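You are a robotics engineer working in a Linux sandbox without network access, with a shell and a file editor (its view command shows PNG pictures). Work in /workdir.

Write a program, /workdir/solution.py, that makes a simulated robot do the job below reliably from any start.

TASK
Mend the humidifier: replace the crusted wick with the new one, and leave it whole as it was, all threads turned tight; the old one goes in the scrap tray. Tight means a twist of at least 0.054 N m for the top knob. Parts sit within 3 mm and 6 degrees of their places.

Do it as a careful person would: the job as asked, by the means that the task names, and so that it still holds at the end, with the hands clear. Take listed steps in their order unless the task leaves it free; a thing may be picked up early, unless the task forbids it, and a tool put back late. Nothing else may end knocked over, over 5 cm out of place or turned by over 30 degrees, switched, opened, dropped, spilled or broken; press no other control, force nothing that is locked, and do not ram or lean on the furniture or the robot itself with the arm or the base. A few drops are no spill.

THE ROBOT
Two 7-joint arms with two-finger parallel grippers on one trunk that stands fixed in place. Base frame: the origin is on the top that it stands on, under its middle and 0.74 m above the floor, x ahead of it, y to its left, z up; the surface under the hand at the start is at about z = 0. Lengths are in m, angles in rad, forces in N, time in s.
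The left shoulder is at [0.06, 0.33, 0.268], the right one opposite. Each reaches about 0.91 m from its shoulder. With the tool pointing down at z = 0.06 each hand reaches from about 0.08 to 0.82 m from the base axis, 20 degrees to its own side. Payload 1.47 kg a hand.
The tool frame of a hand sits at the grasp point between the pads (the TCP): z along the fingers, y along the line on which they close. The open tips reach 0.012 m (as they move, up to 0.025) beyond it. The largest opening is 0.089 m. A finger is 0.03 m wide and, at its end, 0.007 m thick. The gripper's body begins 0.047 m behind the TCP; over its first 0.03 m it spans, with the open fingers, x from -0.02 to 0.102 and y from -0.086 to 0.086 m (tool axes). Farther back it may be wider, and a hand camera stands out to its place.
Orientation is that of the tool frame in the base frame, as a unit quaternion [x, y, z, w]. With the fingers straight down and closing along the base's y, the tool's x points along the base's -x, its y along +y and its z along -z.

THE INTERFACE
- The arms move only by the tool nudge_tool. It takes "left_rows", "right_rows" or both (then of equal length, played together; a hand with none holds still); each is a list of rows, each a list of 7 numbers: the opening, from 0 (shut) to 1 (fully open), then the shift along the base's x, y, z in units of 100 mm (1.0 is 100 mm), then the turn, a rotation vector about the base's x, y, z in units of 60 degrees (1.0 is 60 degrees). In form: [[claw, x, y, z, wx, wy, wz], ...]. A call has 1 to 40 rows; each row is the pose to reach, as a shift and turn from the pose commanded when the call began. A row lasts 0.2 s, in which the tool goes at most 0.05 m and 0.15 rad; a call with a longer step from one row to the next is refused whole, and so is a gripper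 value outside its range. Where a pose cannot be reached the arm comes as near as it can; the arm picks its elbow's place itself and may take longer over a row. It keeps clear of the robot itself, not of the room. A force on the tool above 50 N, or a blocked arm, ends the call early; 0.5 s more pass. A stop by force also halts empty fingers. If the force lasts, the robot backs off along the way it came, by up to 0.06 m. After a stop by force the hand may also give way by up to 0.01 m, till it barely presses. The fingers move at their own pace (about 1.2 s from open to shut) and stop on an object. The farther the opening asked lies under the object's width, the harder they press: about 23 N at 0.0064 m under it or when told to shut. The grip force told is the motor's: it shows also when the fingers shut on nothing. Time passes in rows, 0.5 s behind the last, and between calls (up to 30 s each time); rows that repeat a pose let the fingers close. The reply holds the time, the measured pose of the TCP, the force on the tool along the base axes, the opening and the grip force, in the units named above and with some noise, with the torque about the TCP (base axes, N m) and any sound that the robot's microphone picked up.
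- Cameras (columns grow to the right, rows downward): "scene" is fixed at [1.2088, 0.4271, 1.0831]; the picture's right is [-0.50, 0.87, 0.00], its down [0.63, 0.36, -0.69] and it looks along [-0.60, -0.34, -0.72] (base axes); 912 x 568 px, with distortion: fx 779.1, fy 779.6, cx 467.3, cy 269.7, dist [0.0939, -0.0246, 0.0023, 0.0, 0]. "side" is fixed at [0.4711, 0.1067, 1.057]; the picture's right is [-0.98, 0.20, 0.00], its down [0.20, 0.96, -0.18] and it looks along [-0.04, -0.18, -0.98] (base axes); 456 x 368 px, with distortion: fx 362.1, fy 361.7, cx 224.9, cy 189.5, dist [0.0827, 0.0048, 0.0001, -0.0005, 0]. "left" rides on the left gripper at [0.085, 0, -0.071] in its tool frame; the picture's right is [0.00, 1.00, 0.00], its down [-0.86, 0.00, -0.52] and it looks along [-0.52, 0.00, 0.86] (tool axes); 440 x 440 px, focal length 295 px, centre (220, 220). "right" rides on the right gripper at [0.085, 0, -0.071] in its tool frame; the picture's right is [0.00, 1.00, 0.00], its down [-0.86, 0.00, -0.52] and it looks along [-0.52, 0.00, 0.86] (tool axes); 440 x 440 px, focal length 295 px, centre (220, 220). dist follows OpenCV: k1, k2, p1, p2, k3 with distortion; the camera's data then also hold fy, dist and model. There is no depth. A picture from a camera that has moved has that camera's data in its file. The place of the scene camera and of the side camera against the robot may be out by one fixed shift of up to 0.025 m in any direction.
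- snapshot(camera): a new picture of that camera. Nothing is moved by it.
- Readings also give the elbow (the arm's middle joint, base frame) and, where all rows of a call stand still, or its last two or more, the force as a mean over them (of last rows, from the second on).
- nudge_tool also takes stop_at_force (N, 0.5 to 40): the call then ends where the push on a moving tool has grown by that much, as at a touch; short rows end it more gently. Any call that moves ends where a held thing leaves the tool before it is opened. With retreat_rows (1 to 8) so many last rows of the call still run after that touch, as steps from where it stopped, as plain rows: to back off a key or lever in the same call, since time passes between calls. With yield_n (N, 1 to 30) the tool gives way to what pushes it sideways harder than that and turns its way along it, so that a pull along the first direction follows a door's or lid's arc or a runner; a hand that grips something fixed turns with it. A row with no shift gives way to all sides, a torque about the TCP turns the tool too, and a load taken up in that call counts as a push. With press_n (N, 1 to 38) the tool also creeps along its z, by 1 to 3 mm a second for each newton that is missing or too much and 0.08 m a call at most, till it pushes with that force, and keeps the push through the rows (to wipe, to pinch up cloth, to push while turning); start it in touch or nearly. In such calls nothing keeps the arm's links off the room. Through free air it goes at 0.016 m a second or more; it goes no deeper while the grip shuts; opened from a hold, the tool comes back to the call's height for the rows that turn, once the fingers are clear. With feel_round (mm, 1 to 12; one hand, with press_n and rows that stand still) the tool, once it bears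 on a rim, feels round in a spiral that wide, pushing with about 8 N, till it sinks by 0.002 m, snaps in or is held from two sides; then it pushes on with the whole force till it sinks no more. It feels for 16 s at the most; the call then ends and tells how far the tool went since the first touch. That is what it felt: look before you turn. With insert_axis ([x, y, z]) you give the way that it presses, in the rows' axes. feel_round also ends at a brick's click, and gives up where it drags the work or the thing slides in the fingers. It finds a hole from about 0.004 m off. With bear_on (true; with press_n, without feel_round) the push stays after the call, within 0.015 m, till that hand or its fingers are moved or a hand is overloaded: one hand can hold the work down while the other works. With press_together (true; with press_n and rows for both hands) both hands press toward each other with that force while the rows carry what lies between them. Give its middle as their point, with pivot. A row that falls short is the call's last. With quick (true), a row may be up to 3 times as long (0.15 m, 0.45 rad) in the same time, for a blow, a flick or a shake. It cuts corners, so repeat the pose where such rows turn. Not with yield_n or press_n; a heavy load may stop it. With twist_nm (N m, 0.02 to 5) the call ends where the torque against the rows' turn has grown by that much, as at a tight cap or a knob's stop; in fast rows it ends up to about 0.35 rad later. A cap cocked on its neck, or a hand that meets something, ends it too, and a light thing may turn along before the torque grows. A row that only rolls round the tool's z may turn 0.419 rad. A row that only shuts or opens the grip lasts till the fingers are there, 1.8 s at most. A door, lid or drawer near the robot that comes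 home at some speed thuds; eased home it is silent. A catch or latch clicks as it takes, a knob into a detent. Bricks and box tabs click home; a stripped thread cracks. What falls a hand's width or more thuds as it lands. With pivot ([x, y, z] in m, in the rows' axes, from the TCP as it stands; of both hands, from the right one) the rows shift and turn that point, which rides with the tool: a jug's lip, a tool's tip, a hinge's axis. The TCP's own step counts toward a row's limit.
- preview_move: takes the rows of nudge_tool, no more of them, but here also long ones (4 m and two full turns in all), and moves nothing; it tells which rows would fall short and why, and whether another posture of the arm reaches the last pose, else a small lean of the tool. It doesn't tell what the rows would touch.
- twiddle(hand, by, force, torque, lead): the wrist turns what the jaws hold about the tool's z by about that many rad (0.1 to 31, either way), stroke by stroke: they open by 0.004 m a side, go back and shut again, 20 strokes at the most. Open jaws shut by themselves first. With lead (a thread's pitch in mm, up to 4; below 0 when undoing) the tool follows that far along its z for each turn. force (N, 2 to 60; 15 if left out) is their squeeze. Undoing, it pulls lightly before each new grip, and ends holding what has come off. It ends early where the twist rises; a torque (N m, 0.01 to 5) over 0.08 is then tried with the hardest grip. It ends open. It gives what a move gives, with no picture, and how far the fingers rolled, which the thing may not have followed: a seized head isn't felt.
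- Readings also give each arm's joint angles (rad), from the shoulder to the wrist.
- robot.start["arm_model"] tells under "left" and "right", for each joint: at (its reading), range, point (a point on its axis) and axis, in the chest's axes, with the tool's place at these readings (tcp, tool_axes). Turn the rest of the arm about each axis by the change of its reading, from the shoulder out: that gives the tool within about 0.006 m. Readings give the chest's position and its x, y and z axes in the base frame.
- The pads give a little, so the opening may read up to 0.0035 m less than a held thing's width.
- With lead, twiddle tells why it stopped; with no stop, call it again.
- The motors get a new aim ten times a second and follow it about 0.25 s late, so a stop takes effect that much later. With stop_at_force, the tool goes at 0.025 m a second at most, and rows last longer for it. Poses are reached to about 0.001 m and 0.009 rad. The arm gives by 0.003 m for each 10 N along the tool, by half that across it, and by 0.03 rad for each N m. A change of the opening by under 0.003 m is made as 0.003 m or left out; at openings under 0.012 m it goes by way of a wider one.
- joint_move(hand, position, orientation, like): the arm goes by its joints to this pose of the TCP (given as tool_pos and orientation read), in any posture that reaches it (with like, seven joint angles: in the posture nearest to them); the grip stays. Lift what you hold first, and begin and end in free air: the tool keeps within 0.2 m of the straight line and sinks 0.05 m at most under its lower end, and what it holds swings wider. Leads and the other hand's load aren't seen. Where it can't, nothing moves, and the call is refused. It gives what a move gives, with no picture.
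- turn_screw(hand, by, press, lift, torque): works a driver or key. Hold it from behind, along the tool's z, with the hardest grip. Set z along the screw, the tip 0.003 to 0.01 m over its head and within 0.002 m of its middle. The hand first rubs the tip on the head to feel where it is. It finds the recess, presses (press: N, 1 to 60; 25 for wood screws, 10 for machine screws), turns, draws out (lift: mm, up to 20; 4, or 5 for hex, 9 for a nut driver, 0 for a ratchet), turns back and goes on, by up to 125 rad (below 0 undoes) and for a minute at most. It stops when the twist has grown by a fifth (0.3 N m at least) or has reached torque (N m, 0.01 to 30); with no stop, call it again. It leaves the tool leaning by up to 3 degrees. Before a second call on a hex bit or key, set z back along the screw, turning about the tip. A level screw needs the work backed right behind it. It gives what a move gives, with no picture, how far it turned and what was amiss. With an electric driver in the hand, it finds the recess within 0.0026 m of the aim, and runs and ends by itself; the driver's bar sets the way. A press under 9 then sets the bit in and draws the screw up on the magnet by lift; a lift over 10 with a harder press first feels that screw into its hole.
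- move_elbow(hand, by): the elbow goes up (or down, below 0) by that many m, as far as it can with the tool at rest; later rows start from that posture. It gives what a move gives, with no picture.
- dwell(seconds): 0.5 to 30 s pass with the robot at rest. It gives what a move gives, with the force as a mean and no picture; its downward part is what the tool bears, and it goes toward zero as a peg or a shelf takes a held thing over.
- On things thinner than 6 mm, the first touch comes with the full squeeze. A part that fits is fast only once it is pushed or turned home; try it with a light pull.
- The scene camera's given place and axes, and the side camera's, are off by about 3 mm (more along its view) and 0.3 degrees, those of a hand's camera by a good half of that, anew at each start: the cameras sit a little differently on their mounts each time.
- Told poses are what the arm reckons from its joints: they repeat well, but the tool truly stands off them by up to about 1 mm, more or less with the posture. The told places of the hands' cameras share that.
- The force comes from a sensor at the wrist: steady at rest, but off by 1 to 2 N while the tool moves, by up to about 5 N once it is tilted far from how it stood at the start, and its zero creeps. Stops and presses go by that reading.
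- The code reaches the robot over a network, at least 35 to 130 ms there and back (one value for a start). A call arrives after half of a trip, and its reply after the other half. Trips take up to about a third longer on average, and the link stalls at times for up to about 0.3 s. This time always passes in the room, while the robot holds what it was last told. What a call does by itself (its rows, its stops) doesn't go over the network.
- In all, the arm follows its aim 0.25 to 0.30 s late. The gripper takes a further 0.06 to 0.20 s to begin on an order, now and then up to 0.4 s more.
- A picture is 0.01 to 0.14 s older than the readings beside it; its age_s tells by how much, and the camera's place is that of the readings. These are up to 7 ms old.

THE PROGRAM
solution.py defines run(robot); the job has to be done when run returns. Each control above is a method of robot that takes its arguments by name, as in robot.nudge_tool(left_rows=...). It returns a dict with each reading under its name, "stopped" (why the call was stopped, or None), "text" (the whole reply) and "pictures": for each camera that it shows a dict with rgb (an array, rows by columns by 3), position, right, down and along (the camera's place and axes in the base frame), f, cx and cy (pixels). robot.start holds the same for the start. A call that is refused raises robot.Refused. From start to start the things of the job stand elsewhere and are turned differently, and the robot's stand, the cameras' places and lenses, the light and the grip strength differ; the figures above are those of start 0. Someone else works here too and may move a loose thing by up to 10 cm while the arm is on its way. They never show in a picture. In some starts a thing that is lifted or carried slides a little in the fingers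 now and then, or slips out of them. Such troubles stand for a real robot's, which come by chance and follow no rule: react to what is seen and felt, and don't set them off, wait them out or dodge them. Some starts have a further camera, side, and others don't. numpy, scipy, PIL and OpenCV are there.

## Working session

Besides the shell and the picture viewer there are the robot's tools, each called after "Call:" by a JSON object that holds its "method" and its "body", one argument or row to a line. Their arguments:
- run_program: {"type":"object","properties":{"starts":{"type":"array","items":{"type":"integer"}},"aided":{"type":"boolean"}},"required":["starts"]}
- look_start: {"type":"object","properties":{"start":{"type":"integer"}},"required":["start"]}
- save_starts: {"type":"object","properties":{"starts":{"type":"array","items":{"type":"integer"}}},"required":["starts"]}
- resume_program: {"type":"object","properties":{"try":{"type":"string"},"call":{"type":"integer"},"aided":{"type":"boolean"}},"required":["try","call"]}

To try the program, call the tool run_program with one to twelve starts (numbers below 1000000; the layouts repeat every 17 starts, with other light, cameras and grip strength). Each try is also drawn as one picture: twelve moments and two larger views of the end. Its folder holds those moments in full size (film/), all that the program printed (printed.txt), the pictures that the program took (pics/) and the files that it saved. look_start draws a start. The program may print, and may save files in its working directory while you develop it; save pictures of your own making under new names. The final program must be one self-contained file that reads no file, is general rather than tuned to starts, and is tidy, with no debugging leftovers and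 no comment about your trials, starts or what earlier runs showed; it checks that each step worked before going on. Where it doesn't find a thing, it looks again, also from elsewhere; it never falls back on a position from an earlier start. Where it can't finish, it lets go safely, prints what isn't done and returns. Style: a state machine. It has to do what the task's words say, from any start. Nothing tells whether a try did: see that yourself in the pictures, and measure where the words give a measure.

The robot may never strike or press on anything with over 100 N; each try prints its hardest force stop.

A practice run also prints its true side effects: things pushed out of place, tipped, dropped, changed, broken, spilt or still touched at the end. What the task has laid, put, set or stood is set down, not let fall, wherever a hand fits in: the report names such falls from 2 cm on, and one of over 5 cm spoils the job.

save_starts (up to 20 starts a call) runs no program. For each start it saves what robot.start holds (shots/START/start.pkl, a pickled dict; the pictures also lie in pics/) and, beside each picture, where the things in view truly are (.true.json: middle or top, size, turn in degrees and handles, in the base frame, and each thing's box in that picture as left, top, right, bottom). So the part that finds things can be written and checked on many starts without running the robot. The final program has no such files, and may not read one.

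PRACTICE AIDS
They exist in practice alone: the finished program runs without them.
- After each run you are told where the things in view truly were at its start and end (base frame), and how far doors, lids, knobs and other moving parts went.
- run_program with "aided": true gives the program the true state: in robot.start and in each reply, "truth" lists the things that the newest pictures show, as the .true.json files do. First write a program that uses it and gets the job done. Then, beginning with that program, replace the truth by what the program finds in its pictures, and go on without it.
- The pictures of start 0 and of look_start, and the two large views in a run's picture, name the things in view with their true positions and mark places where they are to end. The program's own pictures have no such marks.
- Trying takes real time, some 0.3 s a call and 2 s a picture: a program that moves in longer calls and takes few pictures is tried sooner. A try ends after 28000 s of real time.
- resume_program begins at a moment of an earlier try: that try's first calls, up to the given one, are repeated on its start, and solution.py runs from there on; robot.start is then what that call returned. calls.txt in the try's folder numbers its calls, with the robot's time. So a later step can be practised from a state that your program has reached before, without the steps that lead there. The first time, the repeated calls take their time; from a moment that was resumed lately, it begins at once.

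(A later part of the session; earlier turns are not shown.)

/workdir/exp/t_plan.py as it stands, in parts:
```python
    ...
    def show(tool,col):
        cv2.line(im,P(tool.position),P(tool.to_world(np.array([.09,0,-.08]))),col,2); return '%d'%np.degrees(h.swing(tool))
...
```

```bash
cd /workdir; cp solution.py tmp/sol_012.py; cat > exp/show.sh <<'EOF'
#!/bin/bash
# show.sh run from_call to_call : compact log
awk -v a=$2 -v b=$3 '{ if ($1 ~ /^[0-9]+$/) c=$1; if (c>=a && c<=b) print }' /workdir/runs/$1/printed.txt | grep -v "search<" | sed -e 's/STOP:stopped in row \([0-9]*\) ([a-z]* hand): /STOP\1 /; s/the force on the tool changed.*\[/F [/; s/the torque grew.*\[/T [/; s/   */ /g; s/\[ /[/g; s/find<//; s/measure_hold<look/mh/; s/ttilt 0 //' | cut -c1-${4:-170}
EOF
chmod +x exp/show.sh; exp/show.sh 012_start0 120 292
```

```text
 121 t192.0 l n11 p[593.3 -96.6 98.8] miss[-0.3 0.4 -0.4] az20 sw58 ti39 F[-0.1 -0.5 -0.3] Tz0.03 o31.5 [set_down<park]
 see p122 fan [598.9 -94.3 59.3] d[-0.6 0.3 0.7] lean 1.5 e0.65 c0.14 ERR [-1.4 -0.4] z 1.3 ttilt 1 [mh<set_down]
 123 t195.9 l n14 p[593.7 -96.9 49.6] miss[0.1 0.1 12.4] az20 sw58 ti39 F[0. -0.4 0.5] Tz0.01 o31.5 stop_ STOP10 F [lower_onto<set_down]
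 124 t197.9 l n5 p[593.3 -96.9 99.8] miss[-0.3 0.1 0.2] az20 sw58 ti39 F[-0.5 -0.6 -0.2] Tz0.02 o46.8 [let_go<set_down]
 see p125 fan [601.2 -94.3 8.8] d[1.3 0.6 -0.2] lean 0.0 e0.84 c0.26 ERR [1.2 -0.3] z -0.2 [find_lying<set_down]
== take_off call 125 t198 cpu6 held=None stack=2
 127 t200.7 l n10 p[471.3 1.7 221.6] miss[-0.1 0.5 0. ] az7 sw46 ti15 F[0. -0.3 -0.1] Tz0.01 o46.8 [travel<take]
 see p128 humidifier [480. 1.7 8.7] d[0.1 -0.6 -0.3] lean 0.1 e0.93 c0.25 ERR [-0.3 -0.2] z -0.3 [find_base<find_mounted]
 129 t202.9 l n7 p[470.6 0.7 158.8] miss[-0.6 -0. -0.5] az7 sw46 ti40 F[-0.1 -0.3 0.1] Tz0.02 o36.9 [take<take_off]
 see p130 humidifier [480. 2.2 8.6] d[0.3 0.4 -0.4] lean 0.0 e0.94 c0.10 ERR [0.1 0.2] z -0.4 [find_base<find_mounted]
 131 t205.7 l n5 p[471.3 1.5 108.9] miss[-0.3 0.3 -0.4] az7 sw46 ti40 F[-0.1 -0.5 0. ] Tz0.04 o36.9 stop_ [take<take_off]
 132 t207.1 l n1 p[471.1 1.6 108.9] miss[-0.5 0.4 -0.4] az7 sw46 ti40 F[-0.4 -0.7 0.8] Tz0.05 o21.6 [grip<grip]
 133 t209.3 l n8 p[471.8 1.9 229.3] miss[0.2 0.7 0.4] az7 sw45 ti40 F[-0.1 -0.6 -0.3] Tz0.04 o21.6 [lift<take_off]
 see p134 retainer [481.3 3.1 197.6] d[0.5 0. 0.2] lean 1.2 e0.76 c0.29 ERR [1.2 0. ] z 0.6 ttilt 1 [mh<lift]
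 see p134 retainer [481.2 3.1 197.6] d[0.4 0. 0.1] lean 0.9 e0.77 c0.29 ERR [1.1 0. ] z 0.6 ttilt 1 [mh<lift]
== park call 134 t209 cpu6 held=retainer stack=1
 136 t212.1 l n10 p[366.5 -93.5 90.8] miss[0.3 0.1 -0.1] az-8 sw46 ti39 F[-0.3 -0.6 -0.2] Tz0.04 o21.6 [set_down<park]
 see p137 retainer [375.4 -95. 58.9] d[0.1 -0. 0. ] lean 0.4 e0.84 c0.31 ERR [1.4 -1. ] z -0.1 ttilt 1 [mh<set_down]
 see p137 retainer [375.3 -95. 58.9] d[0.3 -0. 0.1] lean 0.2 e0.82 c0.31 ERR [1.3 -0.9] z -0.1 ttilt 1 [mh<set_down]
 138 t215.9 l n14 p[365.9 -93.5 40.8] miss[-0.4 0.1 11.9] az-8 sw46 ti39 F[-0.4 -0.7 0.3] Tz0.05 o21.6 stop_ STOP10 F [lower_onto<set_down]
 139 t217.9 l n5 p[365.6 -92.8 90.4] miss[-0.7 0.8 -0.4] az-8 sw46 ti39 F[-0.1 -0.4 -0.3] Tz0.02 o36.9 [let_go<set_down]
 see p140 retainer [374.5 -94.5 8.9] d[-0.2 0.4 -0.1] lean 0.0 e0.88 c0.55 ERR [0.5 -0.5] z -0.1 [find_lying<set_down]
== take_off call 140 t218 cpu6 held=None stack=1
 142 t220.7 l n10 p[473.2 1.5 222.7] miss[-0.1 0.1 0.1] az7 sw45 ti14 F[-0.3 -0.2 0.2] Tz0.00 o36.9 [travel<take]
 see p143 humidifier [479.7 2.2 8.7] d[-0.4 -0.1 -0.3] lean 0.1 e0.95 c0.25 ERR [-0.3 0. ] z -0.3 [find_base<find_mounted]
 144 t223.1 l n8 p[472.5 1. 131.2] miss[-0.4 -0.2 -0.5] az7 sw46 ti40 F[-0.4 -0.5 -0.1] Tz0.03 o67.5 [take<take_off]
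 see p145 humidifier [479.8 2.1 8.8] d[0.1 0.1 -0.2] lean 0.1 e0.95 c0.19 ERR [-0.1 -0.1] z -0.2 [find_base<find_mounted]
 146 t225.8 l n5 p[472.8 1.6 81.7] miss[-0.3 0.5 -0. ] az7 sw46 ti40 F[-0.1 -0.5 0.1] Tz0.03 o67.5 stop_ [take<take_off]
 147 t227.5 l n1 p[472.6 1.6 82. ] miss[-0.5 0.5 0.3] az7 sw46 ti40 F[-0.2 -0.5 0.2] Tz0.03 o51.3 [grip<grip]
 148 t230.7 l n13 p[472.7 1.5 262.1] miss[-0.4 0.4 0.1] az7 sw46 ti40 F[0. -0.2 -0.7] Tz0.00 o51.3 [lift<take_off]
 see p149 old wick [482.6 2.7 196.8] d[2.6 0.3 -0.3] lean 0.3 e0.75 c0.31 ERR [1.7 -0.3] z -0.2 [mh<lift]
 see p149 old wick [482.5 2.7 196.9] d[2.5 0.2 -0.2] lean 0.1 e0.76 c0.32 ERR [1.6 -0.3] z -0.1 [mh<lift]
== scrap call 149 t231 cpu6 held=old wick stack=0
 151 t232.9 l n7 p[275.1 55. 271.8] miss[0.1 -0. 0.1] az-6 sw46 ti14 F[0.1 -0.4 -0.2] Tz0.02 o51.3 [travel<scrap]
 see p152 old wick [255.5 56.8 209. ] d[-0.2 -0. 0.2] lean 25.8 e0.78 c0.47 ERR [1.4 -0.4] z 13.0 ttilt 26 [mh<find_tray]
 see p152 old wick [254.3 57.5 209.8] d[0.8 0.4 -0.3] lean 25.9 e0.66 c0.48 ERR [0.2 0.3] z 13.8 ttilt 26 [mh<find_tray]
 153 t235.8 l n9 p[267.9 54.3 127.3] miss[-0.8 0.1 -0.7] az-6 sw47 ti40 F[-0.2 -0.4 -0.2] Tz0.04 o51.3 [set_down<scrap]
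 see p154 old wick [277.4 53.5 61.8] d[1.6 -0.7 -0.5] lean 1.0 e0.76 c0.19 ERR [2. -0.6] z -0.2 [mh<set_down]
 see p154 old wick [277.4 53.5 62.2] d[2.4 -0.3 -0.1] lean 0.2 e0.83 c0.20 ERR [1.4 -0.6] z 0.2 [mh<set_down]
 155 t240.5 l n14 p[267.1 55.4 78.2] miss[-0.4 0.4 12.1] az-6 sw47 ti40 F[-0.6 -0.4 0.7] Tz0.02 o51.3 stop_ STOP10 F [lower_onto<set_down]
 156 t242.5 l n5 p[267.6 55.1 128.2] miss[0.1 0.1 0. ] az-6 sw47 ti40 F[-0.1 -0.7 -0.2] Tz0.05 o68.4 [let_go<set_down]
 see p157 old wick [275.3 54.4 13.1] d[-1.3 -0.2 0.1] lean 0.1 e0.85 c0.23 ERR [0.3 -0.5] z 0.1 [find_lying<set_down]
== fetch call 157 t242 cpu6 held=None stack=0
 159 t245.7 l n11 p[256.1 -160.7 217.2] miss[-0.1 -0.4 -0.3] az-23 sw45 ti14 F[-0.1 -0.3 0. ] Tz0.01 o68.4 [travel<take]
 see p160 new wick [264.3 -162.8 8.4] d[1.8 0.1 -0.6] lean 0.0 e0.72 c0.58 ERR [0.3 -0.8] z -0.6 [find_lying<take]
 161 t248.0 l n8 p[257.4 -159.8 123.5] miss[-0.6 0.3 -0.2] az-23 sw45 ti40 F[-0.2 -0.4 -0.1] Tz0.03 o68.4 [take<fetch]
 see p162 new wick [265.3 -163.4 8.3] d[1.1 -0.6 -0.7] lean 0.1 e0.74 c0.37 ERR [1.3 -1.3] z -0.7 [find_lying<take]
 163 t250.8 l n5 p[258.7 -160.1 73.2] miss[-0.3 0.6 -0.5] az-23 sw45 ti40 F[-0.3 -0.4 0.2] Tz0.04 o68.4 stop_ [take<fetch]
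 164 t252.7 l n1 p[258.5 -160.4 73.5] miss[-0.5 0.3 -0.2] az-23 sw45 ti40 F[-0.4 -0.4 0.4] Tz0.04 o51.9 [grip<grip]
 165 t256.0 l n13 p[258.8 -160.4 261.4] miss[-0.2 0.3 -0.1] az-23 sw45 ti40 F[-0.3 -0.5 -0.6] Tz0.04 o51.9 [lift<fetch]
 see p166 new wick [265.4 -163.1 196.9] d[-0.3 0.1 0. ] lean 0.1 e0.77 c0.25 ERR [1.4 -0.2] z -0.1 [mh<lift]
 see p166 new wick [265.4 -163.1 196.9] d[-0.3 0.1 0. ] lean 0.1 e0.78 c0.25 ERR [1.5 -0.2] z -0.1 [mh<lift]
== mount call 166 t256 cpu6 held=new wick stack=0
 168 t258.6 l n9 p[472.8 1.5 269.7] miss[0.1 0.4 -0.2] az7 sw46 ti14 F[-0.3 -0.5 -0.4] Tz0.01 o51.9 [travel<mount]
 see p169 new wick [451.3 -0.9 208.6] d[-0.2 0.1 0.2] lean 25.6 e0.80 c0.63 ERR [1.1 -0.5] z 13.6 ttilt 26 [mh<find_base]
 see p169 new wick [451.3 -0.9 208.6] d[-0.4 0. 0.3] lean 25.7 e0.80 c0.63 ERR [1.1 -0.5] z 13.6 ttilt 26 [mh<find_base]
 see p169 humidifier [479.4 1.9 8.9] d[-0.5 -0. -0.1] lean 0.0 e0.94 c0.55 ERR [-0.6 0. ] z -0.1 [find_base<mount]
 170 t260.3 l n4 p[412.7 -5.9 261.5] miss[-0.2 0.2 0.1] az7 sw51 ti40 F[0.3 -0.5 -0.3] Tz0.05 o51.9 [aim_at_rod<mount]
 see p171 new wick [420.3 -5.2 197. ] d[0.7 0. -0.1] lean 0.2 e0.84 c0.20 ERR [1.3 -0.1] z 0.0 [mh<find_base]
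 see p171 new wick [420.3 -5.2 197. ] d[0.2 0. 0. ] lean 0.2 e0.85 c0.20 ERR [1.3 -0.1] z 0.0 [mh<find_base]
 see p171 humidifier [479.7 2.2 8.8] d[0.3 0.1 -0.2] lean 0.0 e0.92 c0.45 ERR [-0.3 0.2] z -0.2 [find_base<aim_at_rod]
 172 t261.5 l n2 p[472.1 1.5 261.3] miss[-0.1 0.3 -0.2] az7 sw46 ti40 F[-0.1 -0.4 -0.6] Tz0.03 o51.9 [aim_at_rod<mount]
 see p173 new wick [479.4 2.3 196.8] d[-0.3 -0. 0. ] lean 0.1 e0.86 c0.21 ERR [1.4 0.3] z -0.2 [mh<find_base]
 see p173 new wick [479.4 2.3 196.8] d[-0.1 0. 0. ] lean 0.1 e0.87 c0.21 ERR [1.4 0.3] z -0.2 [mh<find_base]
 see p173 humidifier [479.5 2.2 9.2] d[-0.2 0. 0.2] lean 0.0 e0.94 c0.30 ERR [-0.6 0.1] z 0.2 [find_base<aim_at_rod]
 174 t262.6 l n2 p[472.3 1.4 246.6] miss[0.1 0.2 0.1] az7 sw45 ti40 F[-0.4 -0.6 -0.1] Tz0.05 o51.9 [settle<enter_rod]
 175 t264.6 l n7 p[472.4 1.6 233.7] miss[0.2 0.4 0.2] az7 sw45 ti40 F[-0.2 -0.5 -0.2] Tz0.04 o51.9 stop_ [enter_rod<mount]
 176 t272.3 l n21 p[472.9 2. 81.3] miss[0.5 0.4 11.8] az7 sw45 ti40 F[-0.3 -0.5 0.3] Tz0.04 o51.6 stop_ STOP17 F [lower_onto<slide_home]
 177 t274.3 l n5 p[472.4 1.9 131.3] miss[-0. 0.3 0. ] az7 sw45 ti40 F[-0.3 -0.5 -0.3] Tz0.04 o68.1 [let_go<mount]
 see p178 humidifier [480.1 2.3 8.8] d[0.6 0.2 -0.2] lean 0.1 e0.92 c0.19 ERR [-0. 0.2] z -0.2 [find_base<mount]
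== fetch call 178 t274 cpu7 held=None stack=1
 180 t277.5 l n8 p[367.2 -91.9 218.2] miss[1.2 1.3 0.6] az-9 sw45 ti14 F[-0.1 -0.2 -0.2] Tz0.00 o68.1 [travel<take]
 see p181 retainer [374.5 -94.6 8.2] d[0. -0.1 -0.8] lean 0.0 e0.86 c0.73 ERR [0.5 -0.6] z -0.8 [find_lying<take]
 182 t280.8 l n9 p[366.2 -93.5 91.3] miss[0.1 -0.1 0. ] az-8 sw46 ti40 F[-0.2 -0.6 -0.2] Tz0.04 o36.9 [take<fetch]
 see p183 retainer [374.9 -94.9 8.8] d[0.4 -0.2 -0.2] lean 0.0 e0.88 c0.53 ERR [0.9 -0.9] z -0.2 [find_lying<take]
 184 t283.5 l n5 p[366.6 -93.7 41.9] miss[0.1 -0.1 0.6] az-8 sw46 ti40 F[-0.2 -0.6 -0.2] Tz0.05 o36.9 stop_ [take<fetch]
 185 t285.4 l n1 p[366.5 -93.7 41.8] miss[0. -0.1 0.5] az-8 sw46 ti40 F[-0.4 -0.5 -0.1] Tz0.04 o21.6 [grip<grip]
 186 t288.8 l n13 p[366.6 -93.3 230.8] miss[0.1 0.3 1. ] az-8 sw46 ti40 F[-0.3 -0.5 -0.6] Tz0.04 o21.6 [lift<fetch]
 see p187 retainer [375.4 -94.7 197.9] d[0.4 -0.1 -0.1] lean 0.8 e0.86 c0.34 ERR [1.3 -0.7] z 0.9 [mh<lift]
 see p187 retainer [375.2 -94.7 197.9] d[0.2 -0.1 -0.1] lean 0.6 e0.86 c0.34 ERR [1.2 -0.7] z 0.9 [mh<lift]
== mount call 187 t289 cpu7 held=retainer stack=1
 189 t290.6 l n5 p[470.9 0.8 242.5] miss[-0.7 -0.5 -0.2] az7 sw46 ti14 F[0.3 -0.2 -0.2] Tz0.00 o21.6 [travel<mount]
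 see p190 retainer [464.7 0.2 209.2] d[0.1 -0. 0.1] lean 24.7 e0.85 c0.36 ERR [0.6 -0.5] z 14.2 ttilt 26 [mh<find_base]
 see p190 retainer [464.4 0.1 209.3] d[-0. -0.1 0.1] lean 25.0 e0.87 c0.36 ERR [0.4 -0.6] z 14.3 ttilt 26 [mh<find_base]
 see p190 humidifier [479.3 1.9 8.6] d[-0.7 -0.3 -0.4] lean 0.0 e0.96 c0.25 ERR [-0.8 -0.1] z -0.4 [find_base<mount]
 191 t292.2 l n4 p[411.6 -5.7 230.4] miss[-0.1 0.5 0.5] az7 sw51 ti39 F[-0.2 -0.6 -0.1] Tz0.04 o21.6 [aim_at_rod<mount]
 see p192 retainer [419.8 -4.9 197.5] d[0.2 0.1 -0. ] lean 0.2 e0.76 c0.26 ERR [0.8 0.1] z 0.5 ttilt 1 [mh<find_base]
 see p192 retainer [419.7 -4.9 197.5] d[0.1 -0. 0. ] lean 0.4 e0.76 c0.26 ERR [0.7 0.1] z 0.5 ttilt 1 [mh<find_base]
 see p192 humidifier [480.3 2.3 9. ] d[1. 0.4 -0. ] lean 0.0 e0.95 c0.20 ERR [0.2 0.2] z -0.0 [find_base<aim_at_rod]
 193 t293.5 l n3 p[472.2 1.4 230.9] miss[0.2 0.1 1.1] az7 sw46 ti39 F[-0.1 -0.5 -0.4] Tz0.03 o21.6 [aim_at_rod<mount]
 see p194 retainer [480.4 2.4 198. ] d[-0. -0. -0.] lean 0.1 e0.75 c0.27 ERR [0.4 0.4] z 0.0 ttilt 1 [mh<find_base]
 see p194 retainer [480.4 2.4 198. ] d[0. -0.1 0. ] lean 0.2 e0.76 c0.27 ERR [0.4 0.4] z 0.0 ttilt 1 [mh<find_base]
 see p194 humidifier [479.8 2.4 9.1] d[-0.5 0.2 0.1] lean 0.0 e0.94 c0.07 ERR [-0.2 0.3] z 0.1 [find_base<aim_at_rod]
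 195 t294.7 l n2 p[471.5 1.3 215.3] miss[-0. -0. 0.5] az7 sw46 ti39 F[-0.2 -0.6 -0.2] Tz0.04 o21.6 [settle<enter_rod]
 196 t296.7 l n7 p[471.9 1.4 201.6] miss[0.4 0.1 -0.2] az7 sw46 ti39 F[0. -0.7 -0.3] Tz0.06 o21.6 stop_ [enter_rod<mount]
 197 t302.2 l n17 p[472.4 1.4 109.7] miss[0.6 -0.1 11.9] az7 sw46 ti39 F[-0.4 -0.5 0.5] Tz0.02 o21.6 stop_ STOP14 F [lower_onto<slide_home]
 198 t304.2 l n5 p[472.2 1.9 160. ] miss[0.4 0.4 0.3] az7 sw46 ti39 F[0.1 -0.4 -0.2] Tz0.02 o37.5 [let_go<mount]
 see p199 humidifier [479.6 2.5 9. ] d[-0.2 0.2 0. ] lean 0.1 e0.93 c0.10 ERR [-0.2 0.4] z 0.0 [find_base<mount]
== fetch call 199 t304 cpu7 held=None stack=2
 201 t306.6 l n8 p[593.3 -97.1 221.8] miss[-0.1 -0. -0.8] az20 sw59 ti14 F[-0.2 -0.5 0.4] Tz0.00 o37.5 [travel<take]
 see p202 fan [601. -94.4 8.7] d[-0.2 -0.2 -0.3] lean 0.0 e0.92 c0.55 ERR [1. -0.4] z -0.3 [find_lying<take]
 203 t309.3 l n9 p[593.2 -97.2 99. ] miss[0. 0.1 -0.5] az20 sw59 ti40 F[-0.2 -0.5 -0.2] Tz0.03 o46.8 [take<fetch]
 see p204 fan [601.4 -94.3 9.1] d[0.4 0.2 0.1] lean 0.0 e0.84 c0.25 ERR [1.4 -0.3] z 0.1 [find_lying<take]
 205 t312.1 l n5 p[593.7 -96.7 49.8] miss[0.1 0.4 0.3] az20 sw59 ti40 F[-0.2 -0.3 0. ] Tz0.02 o46.8 stop_ [take<fetch]
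 206 t313.8 l n1 p[593.6 -96.7 49.6] miss[-0. 0.4 0.1] az20 sw59 ti40 F[-0.2 -0.4 0. ] Tz0.03 o31.5 [grip<grip]
 207 t317.0 l n13 p[593.7 -96.6 237.8] miss[0.1 0.5 0.1] az20 sw59 ti40 F[-0.1 -0.5 -0.8] Tz0.03 o31.2 [lift<fetch]
 see p208 fan [598.9 -94.3 197.7] d[-2.4 -0.5 0.5] lean 0.6 e0.64 c0.32 ERR [-1.1 -0.5] z 0.7 [mh<lift]
 see p208 fan [600.5 -94.1 197.4] d[-0.8 -0.3 0.2] lean 0.9 e0.64 c0.31 ERR [0.4 -0.2] z 0.4 [mh<lift]
== mount call 208 t317 cpu7 held=fan stack=2
 210 t319.1 l n6 p[472.7 1.9 252.4] miss[-0.3 -0.1 -0.5] az7 sw46 ti14 F[0.1 -0.4 -0.5] Tz0.01 o31.2 [travel<mount]
 see p211 fan [461.1 0.5 213.3] d[-0.8 0.1 0.5] lean 25.3 e0.68 c0.46 ERR [-0.9 0. ] z 19.3 ttilt 26 [mh<find_base]
 see p211 fan [461.3 0.5 213.1] d[-1.3 -0. 0.8] lean 25.6 e0.69 c0.46 ERR [-0.7 0. ] z 19.1 ttilt 26 [mh<find_base]
 see p211 humidifier [479.3 2.2 8.6] d[-0.5 -0.2 -0.4] lean 0.1 e0.94 c0.26 ERR [-0.8 0.4] z -0.4 [find_base<mount]
 212 t320.7 l n4 p[413. -6. 237.1] miss[0. -0.5 -0.3] az7 sw51 ti40 F[-0.2 -0.4 -0.5] Tz0.03 o31.2 [aim_at_rod<mount]
 see p213 fan [417.7 -5.2 197. ] d[-2. 0.2 0.3] lean 0.5 e0.62 c0.24 ERR [-2.2 -0.2] z 1.0 [mh<find_base]
 see p213 fan [419.1 -5.3 196.8] d[-2.1 0.1 0.3] lean 0.2 e0.61 c0.23 ERR [-0.9 -0.2] z 0.8 [mh<find_base]
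 see p213 humidifier [480.1 2.1 8.9] d[1. -0.3 -0.1] lean 0.0 e0.95 c0.18 ERR [0.1 0. ] z -0.1 [find_base<aim_at_rod]
 214 t322.1 l n3 p[474.4 1.4 237.7] miss[0.5 0.2 0.4] az7 sw45 ti40 F[-0.3 -0.5 -0.6] Tz0.03 o31.2 [aim_at_rod<mount]
 see p215 fan [480.8 2.2 197.5] d[0.1 0.1 0.1] lean 0.8 e0.64 c0.26 ERR [-1.3 0.1] z 1.5 ttilt 1 [mh<find_base]
 see p215 fan [481.4 2.1 197.4] d[-1.4 0. 0.2] lean 0.7 e0.66 c0.26 ERR [-0.7 0.1] z 1.4 ttilt 1 [mh<find_base]
 see p215 humidifier [479.9 2.2 9. ] d[-0.1 0.2 -0. ] lean 0.1 e0.95 c0.12 ERR [-0.2 0.2] z -0.0 [find_base<aim_at_rod]
 216 t323.2 l n1 p[473.5 1.9 221.9] miss[0.2 0.3 -0.5] az7 sw46 ti40 F[0. -0.3 -0.5] Tz0.02 o31.2 [settle<enter_rod]
 217 t324.1 l n1 p[473.5 1.8 222.2] miss[0.4 0.6 -0.2] az7 sw46 ti40 F[-0.2 -0.4 -0.5] Tz0.02 o31.2 [settle<enter_rod]
 218 t326.1 l n7 p[472.9 1.4 209.7] miss[-0.2 0.2 0.3] az7 sw46 ti40 F[-0.2 -0.6 -0.6] Tz0.05 o31.2 stop_ [enter_rod<mount]
 219 t330.7 l n16 p[472.9 1.5 132.6] miss[-0.2 0.1 12.2] az7 sw46 ti40 F[-0.8 -0.2 -0.2] Tz0.02 o31.2 stop_ STOP12 F [lower_onto<slide_home]
 220 t332.9 l n5 p[473.3 1.4 182.7] miss[0.2 -0. 0.1] az7 sw46 ti40 F[-0.1 -0.6 -0.2] Tz0.04 o47.7 [let_go<mount]
 see p221 humidifier [479.8 2.2 8.8] d[-0. 0. -0.2] lean 0.0 e0.94 c0.05 ERR [-0.2 0.2] z -0.2 [find_base<mount]
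== fetch call 221 t333 cpu8 held=None stack=3
 223 t335.4 l n8 p[406. 100.1 220.6] miss[0.6 -0.1 0.6] az1 sw35 ti0 F[-0.1 -0.1 0. ] Tz0.01 o47.7 [travel<take]
 see p224 spacer [405.4 100. 9. ] d[0. -0.2 -0. ] lean 0.0 e0.86 c0.71 ERR [0.4 0. ] z -0.0 [find_lying<take]
 225 t337.8 l n6 p[406.2 100.1 87.6] miss[0.8 0.1 0.1] az1 sw35 ti0 F[0. -0.2 0.4] Tz0.00 o35.7 [take<fetch]
 see p226 spacer [405.8 100.2 8.8] d[0.4 0.2 -0.2] lean 0.0 e1.00 c0.58 ERR [0.8 0.2] z -0.2 [find_lying<take]
 227 t340.5 l n5 p[406. 100.3 37.5] miss[0.2 0.1 0. ] az1 sw35 ti0 F[0. -0.2 -0.1] Tz0.00 o35.7 stop_ [take<fetch]
 228 t342.4 l n1 p[405.9 100.3 37.4] miss[0.1 0.1 -0.1] az1 sw35 ti0 F[0.1 -0.3 0.1] Tz0.00 o19.5 [grip<grip]
 229 t345.6 l n13 p[405.8 100.4 225.4] miss[-0. 0.2 -0. ] az1 sw35 ti0 F[0.1 -0.1 -0.2] Tz0.00 o19.5 [lift<fetch]
 see p230 spacer [405.2 100.5 196.5] d[-0.5 0.1 -0.5] lean 2.2 e0.70 c0.18 ERR [0.5 0.5] z -0.5 [mh<lift]
 see p230 spacer [405. 100.7 197. ] d[-0.7 0.3 -0. ] lean 0.1 e0.66 c0.18 ERR [-0. 0.7] z -0.0 [mh<lift]
== mount call 230 t346 cpu8 held=spacer stack=3
 232 t347.6 l n5 p[480.8 1.5 226.1] miss[0.2 -0.5 0.6] az7 sw45 ti0 F[0. 0. 0.1] Tz0.00 o19.5 [travel<mount]
 see p233 spacer [480.4 1.6 197.2] d[0.3 -0.2 -0.4] lean 1.0 e0.70 c0.24 ERR [0.5 0.7] z -0.8 [mh<find_base]
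 see p233 spacer [480.1 1.7 197.7] d[-0.8 0.1 -0. ] lean 0.3 e0.66 c0.24 ERR [0.1 0.7] z -0.3 [mh<find_base]
 see p233 humidifier [479.6 2.4 8.9] d[-0.2 0.1 -0.1] lean 0.1 e0.92 c0.26 ERR [-0.4 0.5] z -0.1 [find_base<mount]
 234 t348.5 l n1 p[480.7 1.9 226.3] miss[0.3 -0.5 0.9] az7 sw45 ti0 F[0. 0. -0.2] Tz0.00 o19.5 [aim_at_rod<mount]
 see p235 spacer [480.2 2. 197.5] d[0.2 -0.1 -0.4] lean 1.4 e0.70 c0.25 ERR [0.4 0.1] z -0.5 [mh<find_base]
 see p235 spacer [480. 2.1 197.9] d[-0.8 0.2 -0. ] lean 0.3 e0.66 c0.25 ERR [-0. 0.1] z -0.1 [mh<find_base]
 see p235 humidifier [479.6 2.4 9.1] d[0.1 -0.1 0.1] lean 0.0 e0.93 c0.27 ERR [-0.4 0.5] z 0.1 [find_base<aim_at_rod]
 236 t349.6 l n2 p[480.3 2.7 210. ] miss[-0.1 0.4 -0.4] az7 sw45 ti0 F[0. 0. 0.1] Tz0.01 o19.5 [settle<enter_rod]
 237 t350.4 l n1 p[480.5 2.3 210.7] miss[-0.1 0.4 0.3] az7 sw45 ti0 F[0. 0.2 0. ] Tz0.00 o19.5 [settle<enter_rod]
 238 t352.4 l n7 p[480.9 1.8 197.7] miss[0.3 -0.1 0.3] az7 sw45 ti0 F[-0.1 -0.2 0.3] Tz0.00 o19.5 stop_ [enter_rod<mount]
 239 t356.3 l n14 p[481.1 2.3 144.3] miss[0. 0.5 11.9] az7 sw45 ti0 F[-0.1 -0.1 0.5] Tz0.00 o19.5 stop_ STOP11 F [lower_onto<slide_home]
 240 t358.3 l n5 p[481.2 2.3 194.7] miss[0.1 0.5 0.4] az7 sw45 ti0 F[0.1 0.2 0.3] Tz0.00 o35.7 [let_go<mount]
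 see p241 humidifier [479.7 2.8 8.6] d[0.1 0.3 -0.4] lean 0.1 e0.96 c0.24 ERR [-0.5 0.6] z -0.4 [find_base<mount]
== fetch call 241 t358 cpu8 held=None stack=4
 243 t360.4 l n6 p[614.3 56.3 220.6] miss[0.2 0.6 -0.7] az19 sw45 ti0 F[0.1 0.3 -0.4] Tz0.01 o35.7 [travel<take]
 see p244 housing [614. 56. 8.7] d[-0.1 0.2 -0.3] lean 0.1 e0.90 c0.61 ERR [-0.8 -0. ] z -0.3 [find_lying<take]
 245 t361.9 l n3 p[613.9 55.9 182.8] miss[-0.1 -0.1 0. ] az19 sw45 ti0 F[0.1 -0.1 0.2] Tz0.00 o43.5 [take<fetch]
 see p246 housing [614.5 55.6 8.4] d[0.4 -0.3 -0.6] lean 0.0 e0.87 c0.65 ERR [-0.5 -0.3] z -0.6 [find_lying<take]
 247 t364.7 l n5 p[614.8 55.3 132.6] miss[0.3 -0.3 -0.2] az19 sw45 ti0 F[0.1 0. 0.2] Tz0.00 o43.5 stop_ [take<fetch]
 248 t366.6 l n1 p[614.5 55.6 132.9] miss[0. -0. 0.1] az19 sw45 ti0 F[-0.1 0. 0.5] Tz0.01 o27.6 [grip<grip]
 249 t369.8 l n13 p[614.4 55.6 320.3] miss[-0.1 -0. -0.6] az19 sw45 ti0 F[0.2 0. -1.3] Tz0.00 o27.6 [lift<fetch]
 see p250 housing [614.2 55.7 195.7] d[0.1 -0.1 -0.7] lean 0.1 e0.87 c0.54 ERR [-0.7 -0.4] z -0.3 [mh<lift]
 see p250 housing [614.1 55.7 195.9] d[0. -0.1 -0.5] lean 0.1 e0.87 c0.54 ERR [-0.8 -0.4] z -0.1 [mh<lift]
== mount call 250 t370 cpu8 held=housing stack=4
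 252 t371.7 l n5 p[479.8 2.7 321.2] miss[0.2 -0. -0.3] az7 sw45 ti0 F[-0.1 -0.1 -0.9] Tz0.01 o27.3 [travel<mount]
 see p253 housing [479.6 3.1 196.5] d[0.1 0. -0.3] lean 0.2 e0.87 c0.55 ERR [-0.3 -0.1] z -0.5 [mh<find_base]
 see p253 housing [479.6 3.1 196.7] d[0.1 -0.1 -0.6] lean 0.2 e0.87 c0.56 ERR [-0.4 -0.1] z -0.3 [mh<find_base]
 see p253 humidifier [479.6 2.5 9. ] d[0.1 -0.1 0. ] lean 0.0 e0.84 c0.75 ERR [-0.4 0.5] z 0.0 [find_base<mount]
 254 t372.8 l n1 p[480.1 2.9 321.1] miss[0.4 0.3 -0.4] az7 sw45 ti0 F[0.2 -0.2 -1. ] Tz0.00 o27.3 [aim_at_rod<mount]
 see p255 housing [479.7 3. 196.4] d[0. 0. -0.2] lean 0.2 e0.87 c0.52 ERR [-0.2 -0.1] z -0.6 [mh<find_base]
 see p255 housing [479.6 3. 196.6] d[0.1 -0.1 -0.6] lean 0.2 e0.87 c0.52 ERR [-0.2 -0.1] z -0.4 [mh<find_base]
 see p255 humidifier [479.3 2.2 9. ] d[-0.2 -0.4 0. ] lean 0.0 e0.84 c0.73 ERR [-0.8 0.1] z 0.0 [find_base<aim_at_rod]
 256 t377.6 l n7 p[479.6 2.3 219.9] miss[0.3 0.1 -0.6] az7 sw45 ti0 F[0.2 -0.2 -0.8] Tz0.01 o27.3 stop_ [enter_rod<mount]
 257 t378.4 l n1 p[479.9 2.7 212.5] miss[0.6 0.5 -0. ] az7 sw45 ti0 F[0.2 0.1 -0.9] Tz0.00 o27.3 [settle<enter_rod]
 258 t379.3 l n1 p[478.8 1.8 212.2] miss[0. 0. -0.3] az7 sw45 ti0 F[0.2 0. -1.2] Tz0.00 o27.3 [settle<enter_rod]
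 259 t381.3 l n7 p[479.4 1.9 199.3] miss[0.6 0.1 -0.2] az7 sw45 ti0 F[0.1 -0.2 -0.9] Tz0.01 o27.3 stop_ [enter_rod<mount]
 260 t384.5 l n13 p[479.5 1.8 163.3] miss[0.5 -0.3 11.8] az7 sw45 ti0 F[0.1 0.2 0.5] Tz0.00 o27.3 stop_ STOP10 F [lower_onto<slide_home]
 261 t386.5 l n5 p[479.2 2.5 212.6] miss[0.2 0.4 -0.7] az7 sw45 ti0 F[0.2 -0.1 -0.4] Tz-0.01 o43.5 [let_go<mount]
 see p262 humidifier [481.4 2.4 7.9] d[2.1 0.3 -1.1] lean 0.1 e0.86 c0.55 ERR [-1.3 0.2] z -1.1 [find_base<mount]
== fetch call 262 t386 cpu8 held=None stack=5
 264 t389.1 l n8 p[375.4 206.2 220.1] miss[-0.4 0.4 -0.4] az24 sw45 ti0 F[0.3 -0.2 0.1] Tz0.00 o43.5 [travel<take]
 see p265 deflector [375.5 205.9 -1.1] d[-0.2 0.2 -1.1] lean 0.0 e0.98 c0.84 ERR [0.5 0.9] z -1.1 [find_lying<take]
 266 t391.0 l n6 p[375.9 206. 79.8] miss[0.4 0.1 -0.1] az24 sw45 ti0 F[0.4 -0.3 0.1] Tz0.00 o39.6 [take<fetch]
 see p267 deflector [376. 205.6 -1.1] d[0.5 -0.3 -1.1] lean 0.1 e0.95 c0.83 ERR [1. 0.6] z -1.1 [find_lying<take]
 268 t393.7 l n5 p[376.2 205.3 29.7] miss[0.2 -0.3 -0.2] az24 sw45 ti0 F[0.1 -0.1 0. ] Tz0.00 o39.6 stop_ [take<fetch]
 269 t395.6 l n1 p[376.2 205.3 29.6] miss[0.2 -0.3 -0.3] az24 sw45 ti0 F[0.2 0. 0.2] Tz0.00 o23.7 [grip<grip]
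 270 t399.8 l n14 p[375.9 205.5 225.2] miss[-0.1 -0.1 -1.6] az24 sw45 ti0 F[0. 0. -0.1] Tz0.00 o23.7 [lift<fetch]
 see p271 deflector [374.9 205. 195.1] d[-1. -0.5 -0.5] lean 0.2 e0.83 c0.56 ERR [-0.1 0. ] z -0.9 [mh<lift]
 see p271 deflector [374.8 205. 195.3] d[-1.1 -0.6 -0.3] lean 0.1 e0.83 c0.56 ERR [-0.2 -0. ] z -0.7 [mh<lift]
== mount call 271 t400 cpu9 held=deflector stack=5
 273 t403.0 l n8 p[482.9 2.9 227.3] miss[-0.1 0.6 0.2] az7 sw45 ti0 F[0.2 0. -0.2] Tz0.00 o23.7 [travel<mount]
 see p274 deflector [481.6 2.6 197.5] d[-0. -0.1 0. ] lean 0.6 e0.74 c0.56 ERR [-0.4 -0.3] z 0.5 [mh<find_base]
 see p274 deflector [481.6 2.5 197.6] d[-1.4 -0.4 -0.1] lean 0.4 e0.74 c0.55 ERR [-0.5 -0.4] z 0.6 [mh<find_base]
 see p274 humidifier [481.7 1.8 8.8] d[-0.1 -0.4 -0.2] lean 0.0 e0.94 c0.68 ERR [-1.3 -0.1] z -0.2 [find_base<mount]
 275 t403.9 l n1 p[482.9 2.9 227. ] miss[-0.2 0.8 0.3] az7 sw45 ti1 F[0.1 0. -0.2] Tz0.00 o23.7 [aim_at_rod<mount]
 see p276 deflector [481.5 2.8 197.2] d[0.1 0. -0.1] lean 0.1 e0.75 c0.58 ERR [-0.5 -0.2] z 0.2 [mh<find_base]
 see p276 deflector [481.5 2.7 197.3] d[-1.3 -0.4 -0.1] lean 0.2 e0.76 c0.57 ERR [-0.5 -0.3] z 0.3 [mh<find_base]
 see p276 humidifier [481.6 2. 8.8] d[-0.1 0.1 -0.2] lean 0.0 e0.93 c0.68 ERR [-1.3 0.1] z -0.2 [find_base<aim_at_rod]
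 277 t404.9 l n1 p[482.8 3.1 211.9] miss[-0.3 0.8 0.2] az7 sw45 ti0 F[-0.1 -0.2 -0.3] Tz0.00 o23.7 [settle<enter_rod]
 278 t405.7 l n1 p[483.2 2.3 211.6] miss[-0.2 0.8 -0.1] az7 sw45 ti1 F[0. 0. -0.1] Tz0.00 o23.7 [settle<enter_rod]
 279 t407.7 l n7 p[483.1 2.3 198.8] miss[-0.3 0.8 0.1] az7 sw45 ti1 F[0.3 0.1 -0.1] Tz0.01 o23.7 stop_ [enter_rod<mount]
 280 t410.2 l n12 p[483.3 2.2 178.4] miss[0.3 -0.1 11.7] az7 sw45 ti0 F[0.7 -0.7 0.6] Tz0.01 o23.7 stop_ STOP8 F [lower_onto<slide_home]
 281 t412.4 l n5 p[483.1 3.1 228.3] miss[0.1 0.8 -0.1] az7 sw44 ti1 F[0.2 -0.1 0.2] Tz0.00 o39.6 [let_go<mount]
 see p282 humidifier [481.6 2.2 8.8] d[-0.1 0.1 -0.2] lean 0.1 e0.88 c0.32 ERR [-1.1 0.3] z -0.2 [find_base<mount]
== fetch call 282 t412 cpu9 held=None stack=6
 284 t415.0 l n5 p[480.4 175.2 220.8] miss[0.6 -0.4 -0.1] az25 sw45 ti0 F[0.1 0. 0.1] Tz0.01 o39.6 [travel<take]
 see p285 knob [480. 175.3 -0.1] d[0.2 -0.2 -0.1] lean 0.0 e0.78 c0.68 ERR [0. -0.7] z -0.1 [find_lying<take]
 286 t417.1 l n6 p[480.6 175.5 78. ] miss[0.6 0.2 -0.3] az25 sw45 ti0 F[0.1 -0.1 -0.2] Tz0.01 o43.5 [take<fetch]
 see p287 knob [480.1 175.6 -0. ] d[0.1 0.3 -0. ] lean 0.0 e0.89 c0.74 ERR [0.1 -0.4] z -0.0 [find_lying<take]
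 288 t419.8 l n5 p[480.1 174.9 27.7] miss[-0. -0.7 -0.6] az25 sw45 ti0 F[0.1 -0.2 0.2] Tz0.00 o43.5 stop_ [take<fetch]
 289 t421.7 l n1 p[480.2 174.9 27.8] miss[0.1 -0.7 -0.5] az25 sw45 ti0 F[0.1 -0.2 0.3] Tz0.00 o27.3 [grip<grip]
 290 t425.3 l n14 p[480.4 175. 224.8] miss[0.3 -0.6 -0. ] az25 sw45 ti0 F[0.1 -0.1 -0.1] Tz0.00 o27.3 [lift<fetch]
 see p291 knob [481.4 175.3 198.2] d[0.8 0.3 1.2] lean 0.2 e0.98 c0.40 ERR [0.4 0.4] z -0.8 [mh<lift]
 see p291 knob [482.4 175.8 197.1] d[1.8 0.7 0.1] lean 0.3 e0.90 c0.41 ERR [1.4 0.8] z -1.9 [mh<lift]
== mount call 291 t425 cpu9 held=knob stack=6
```

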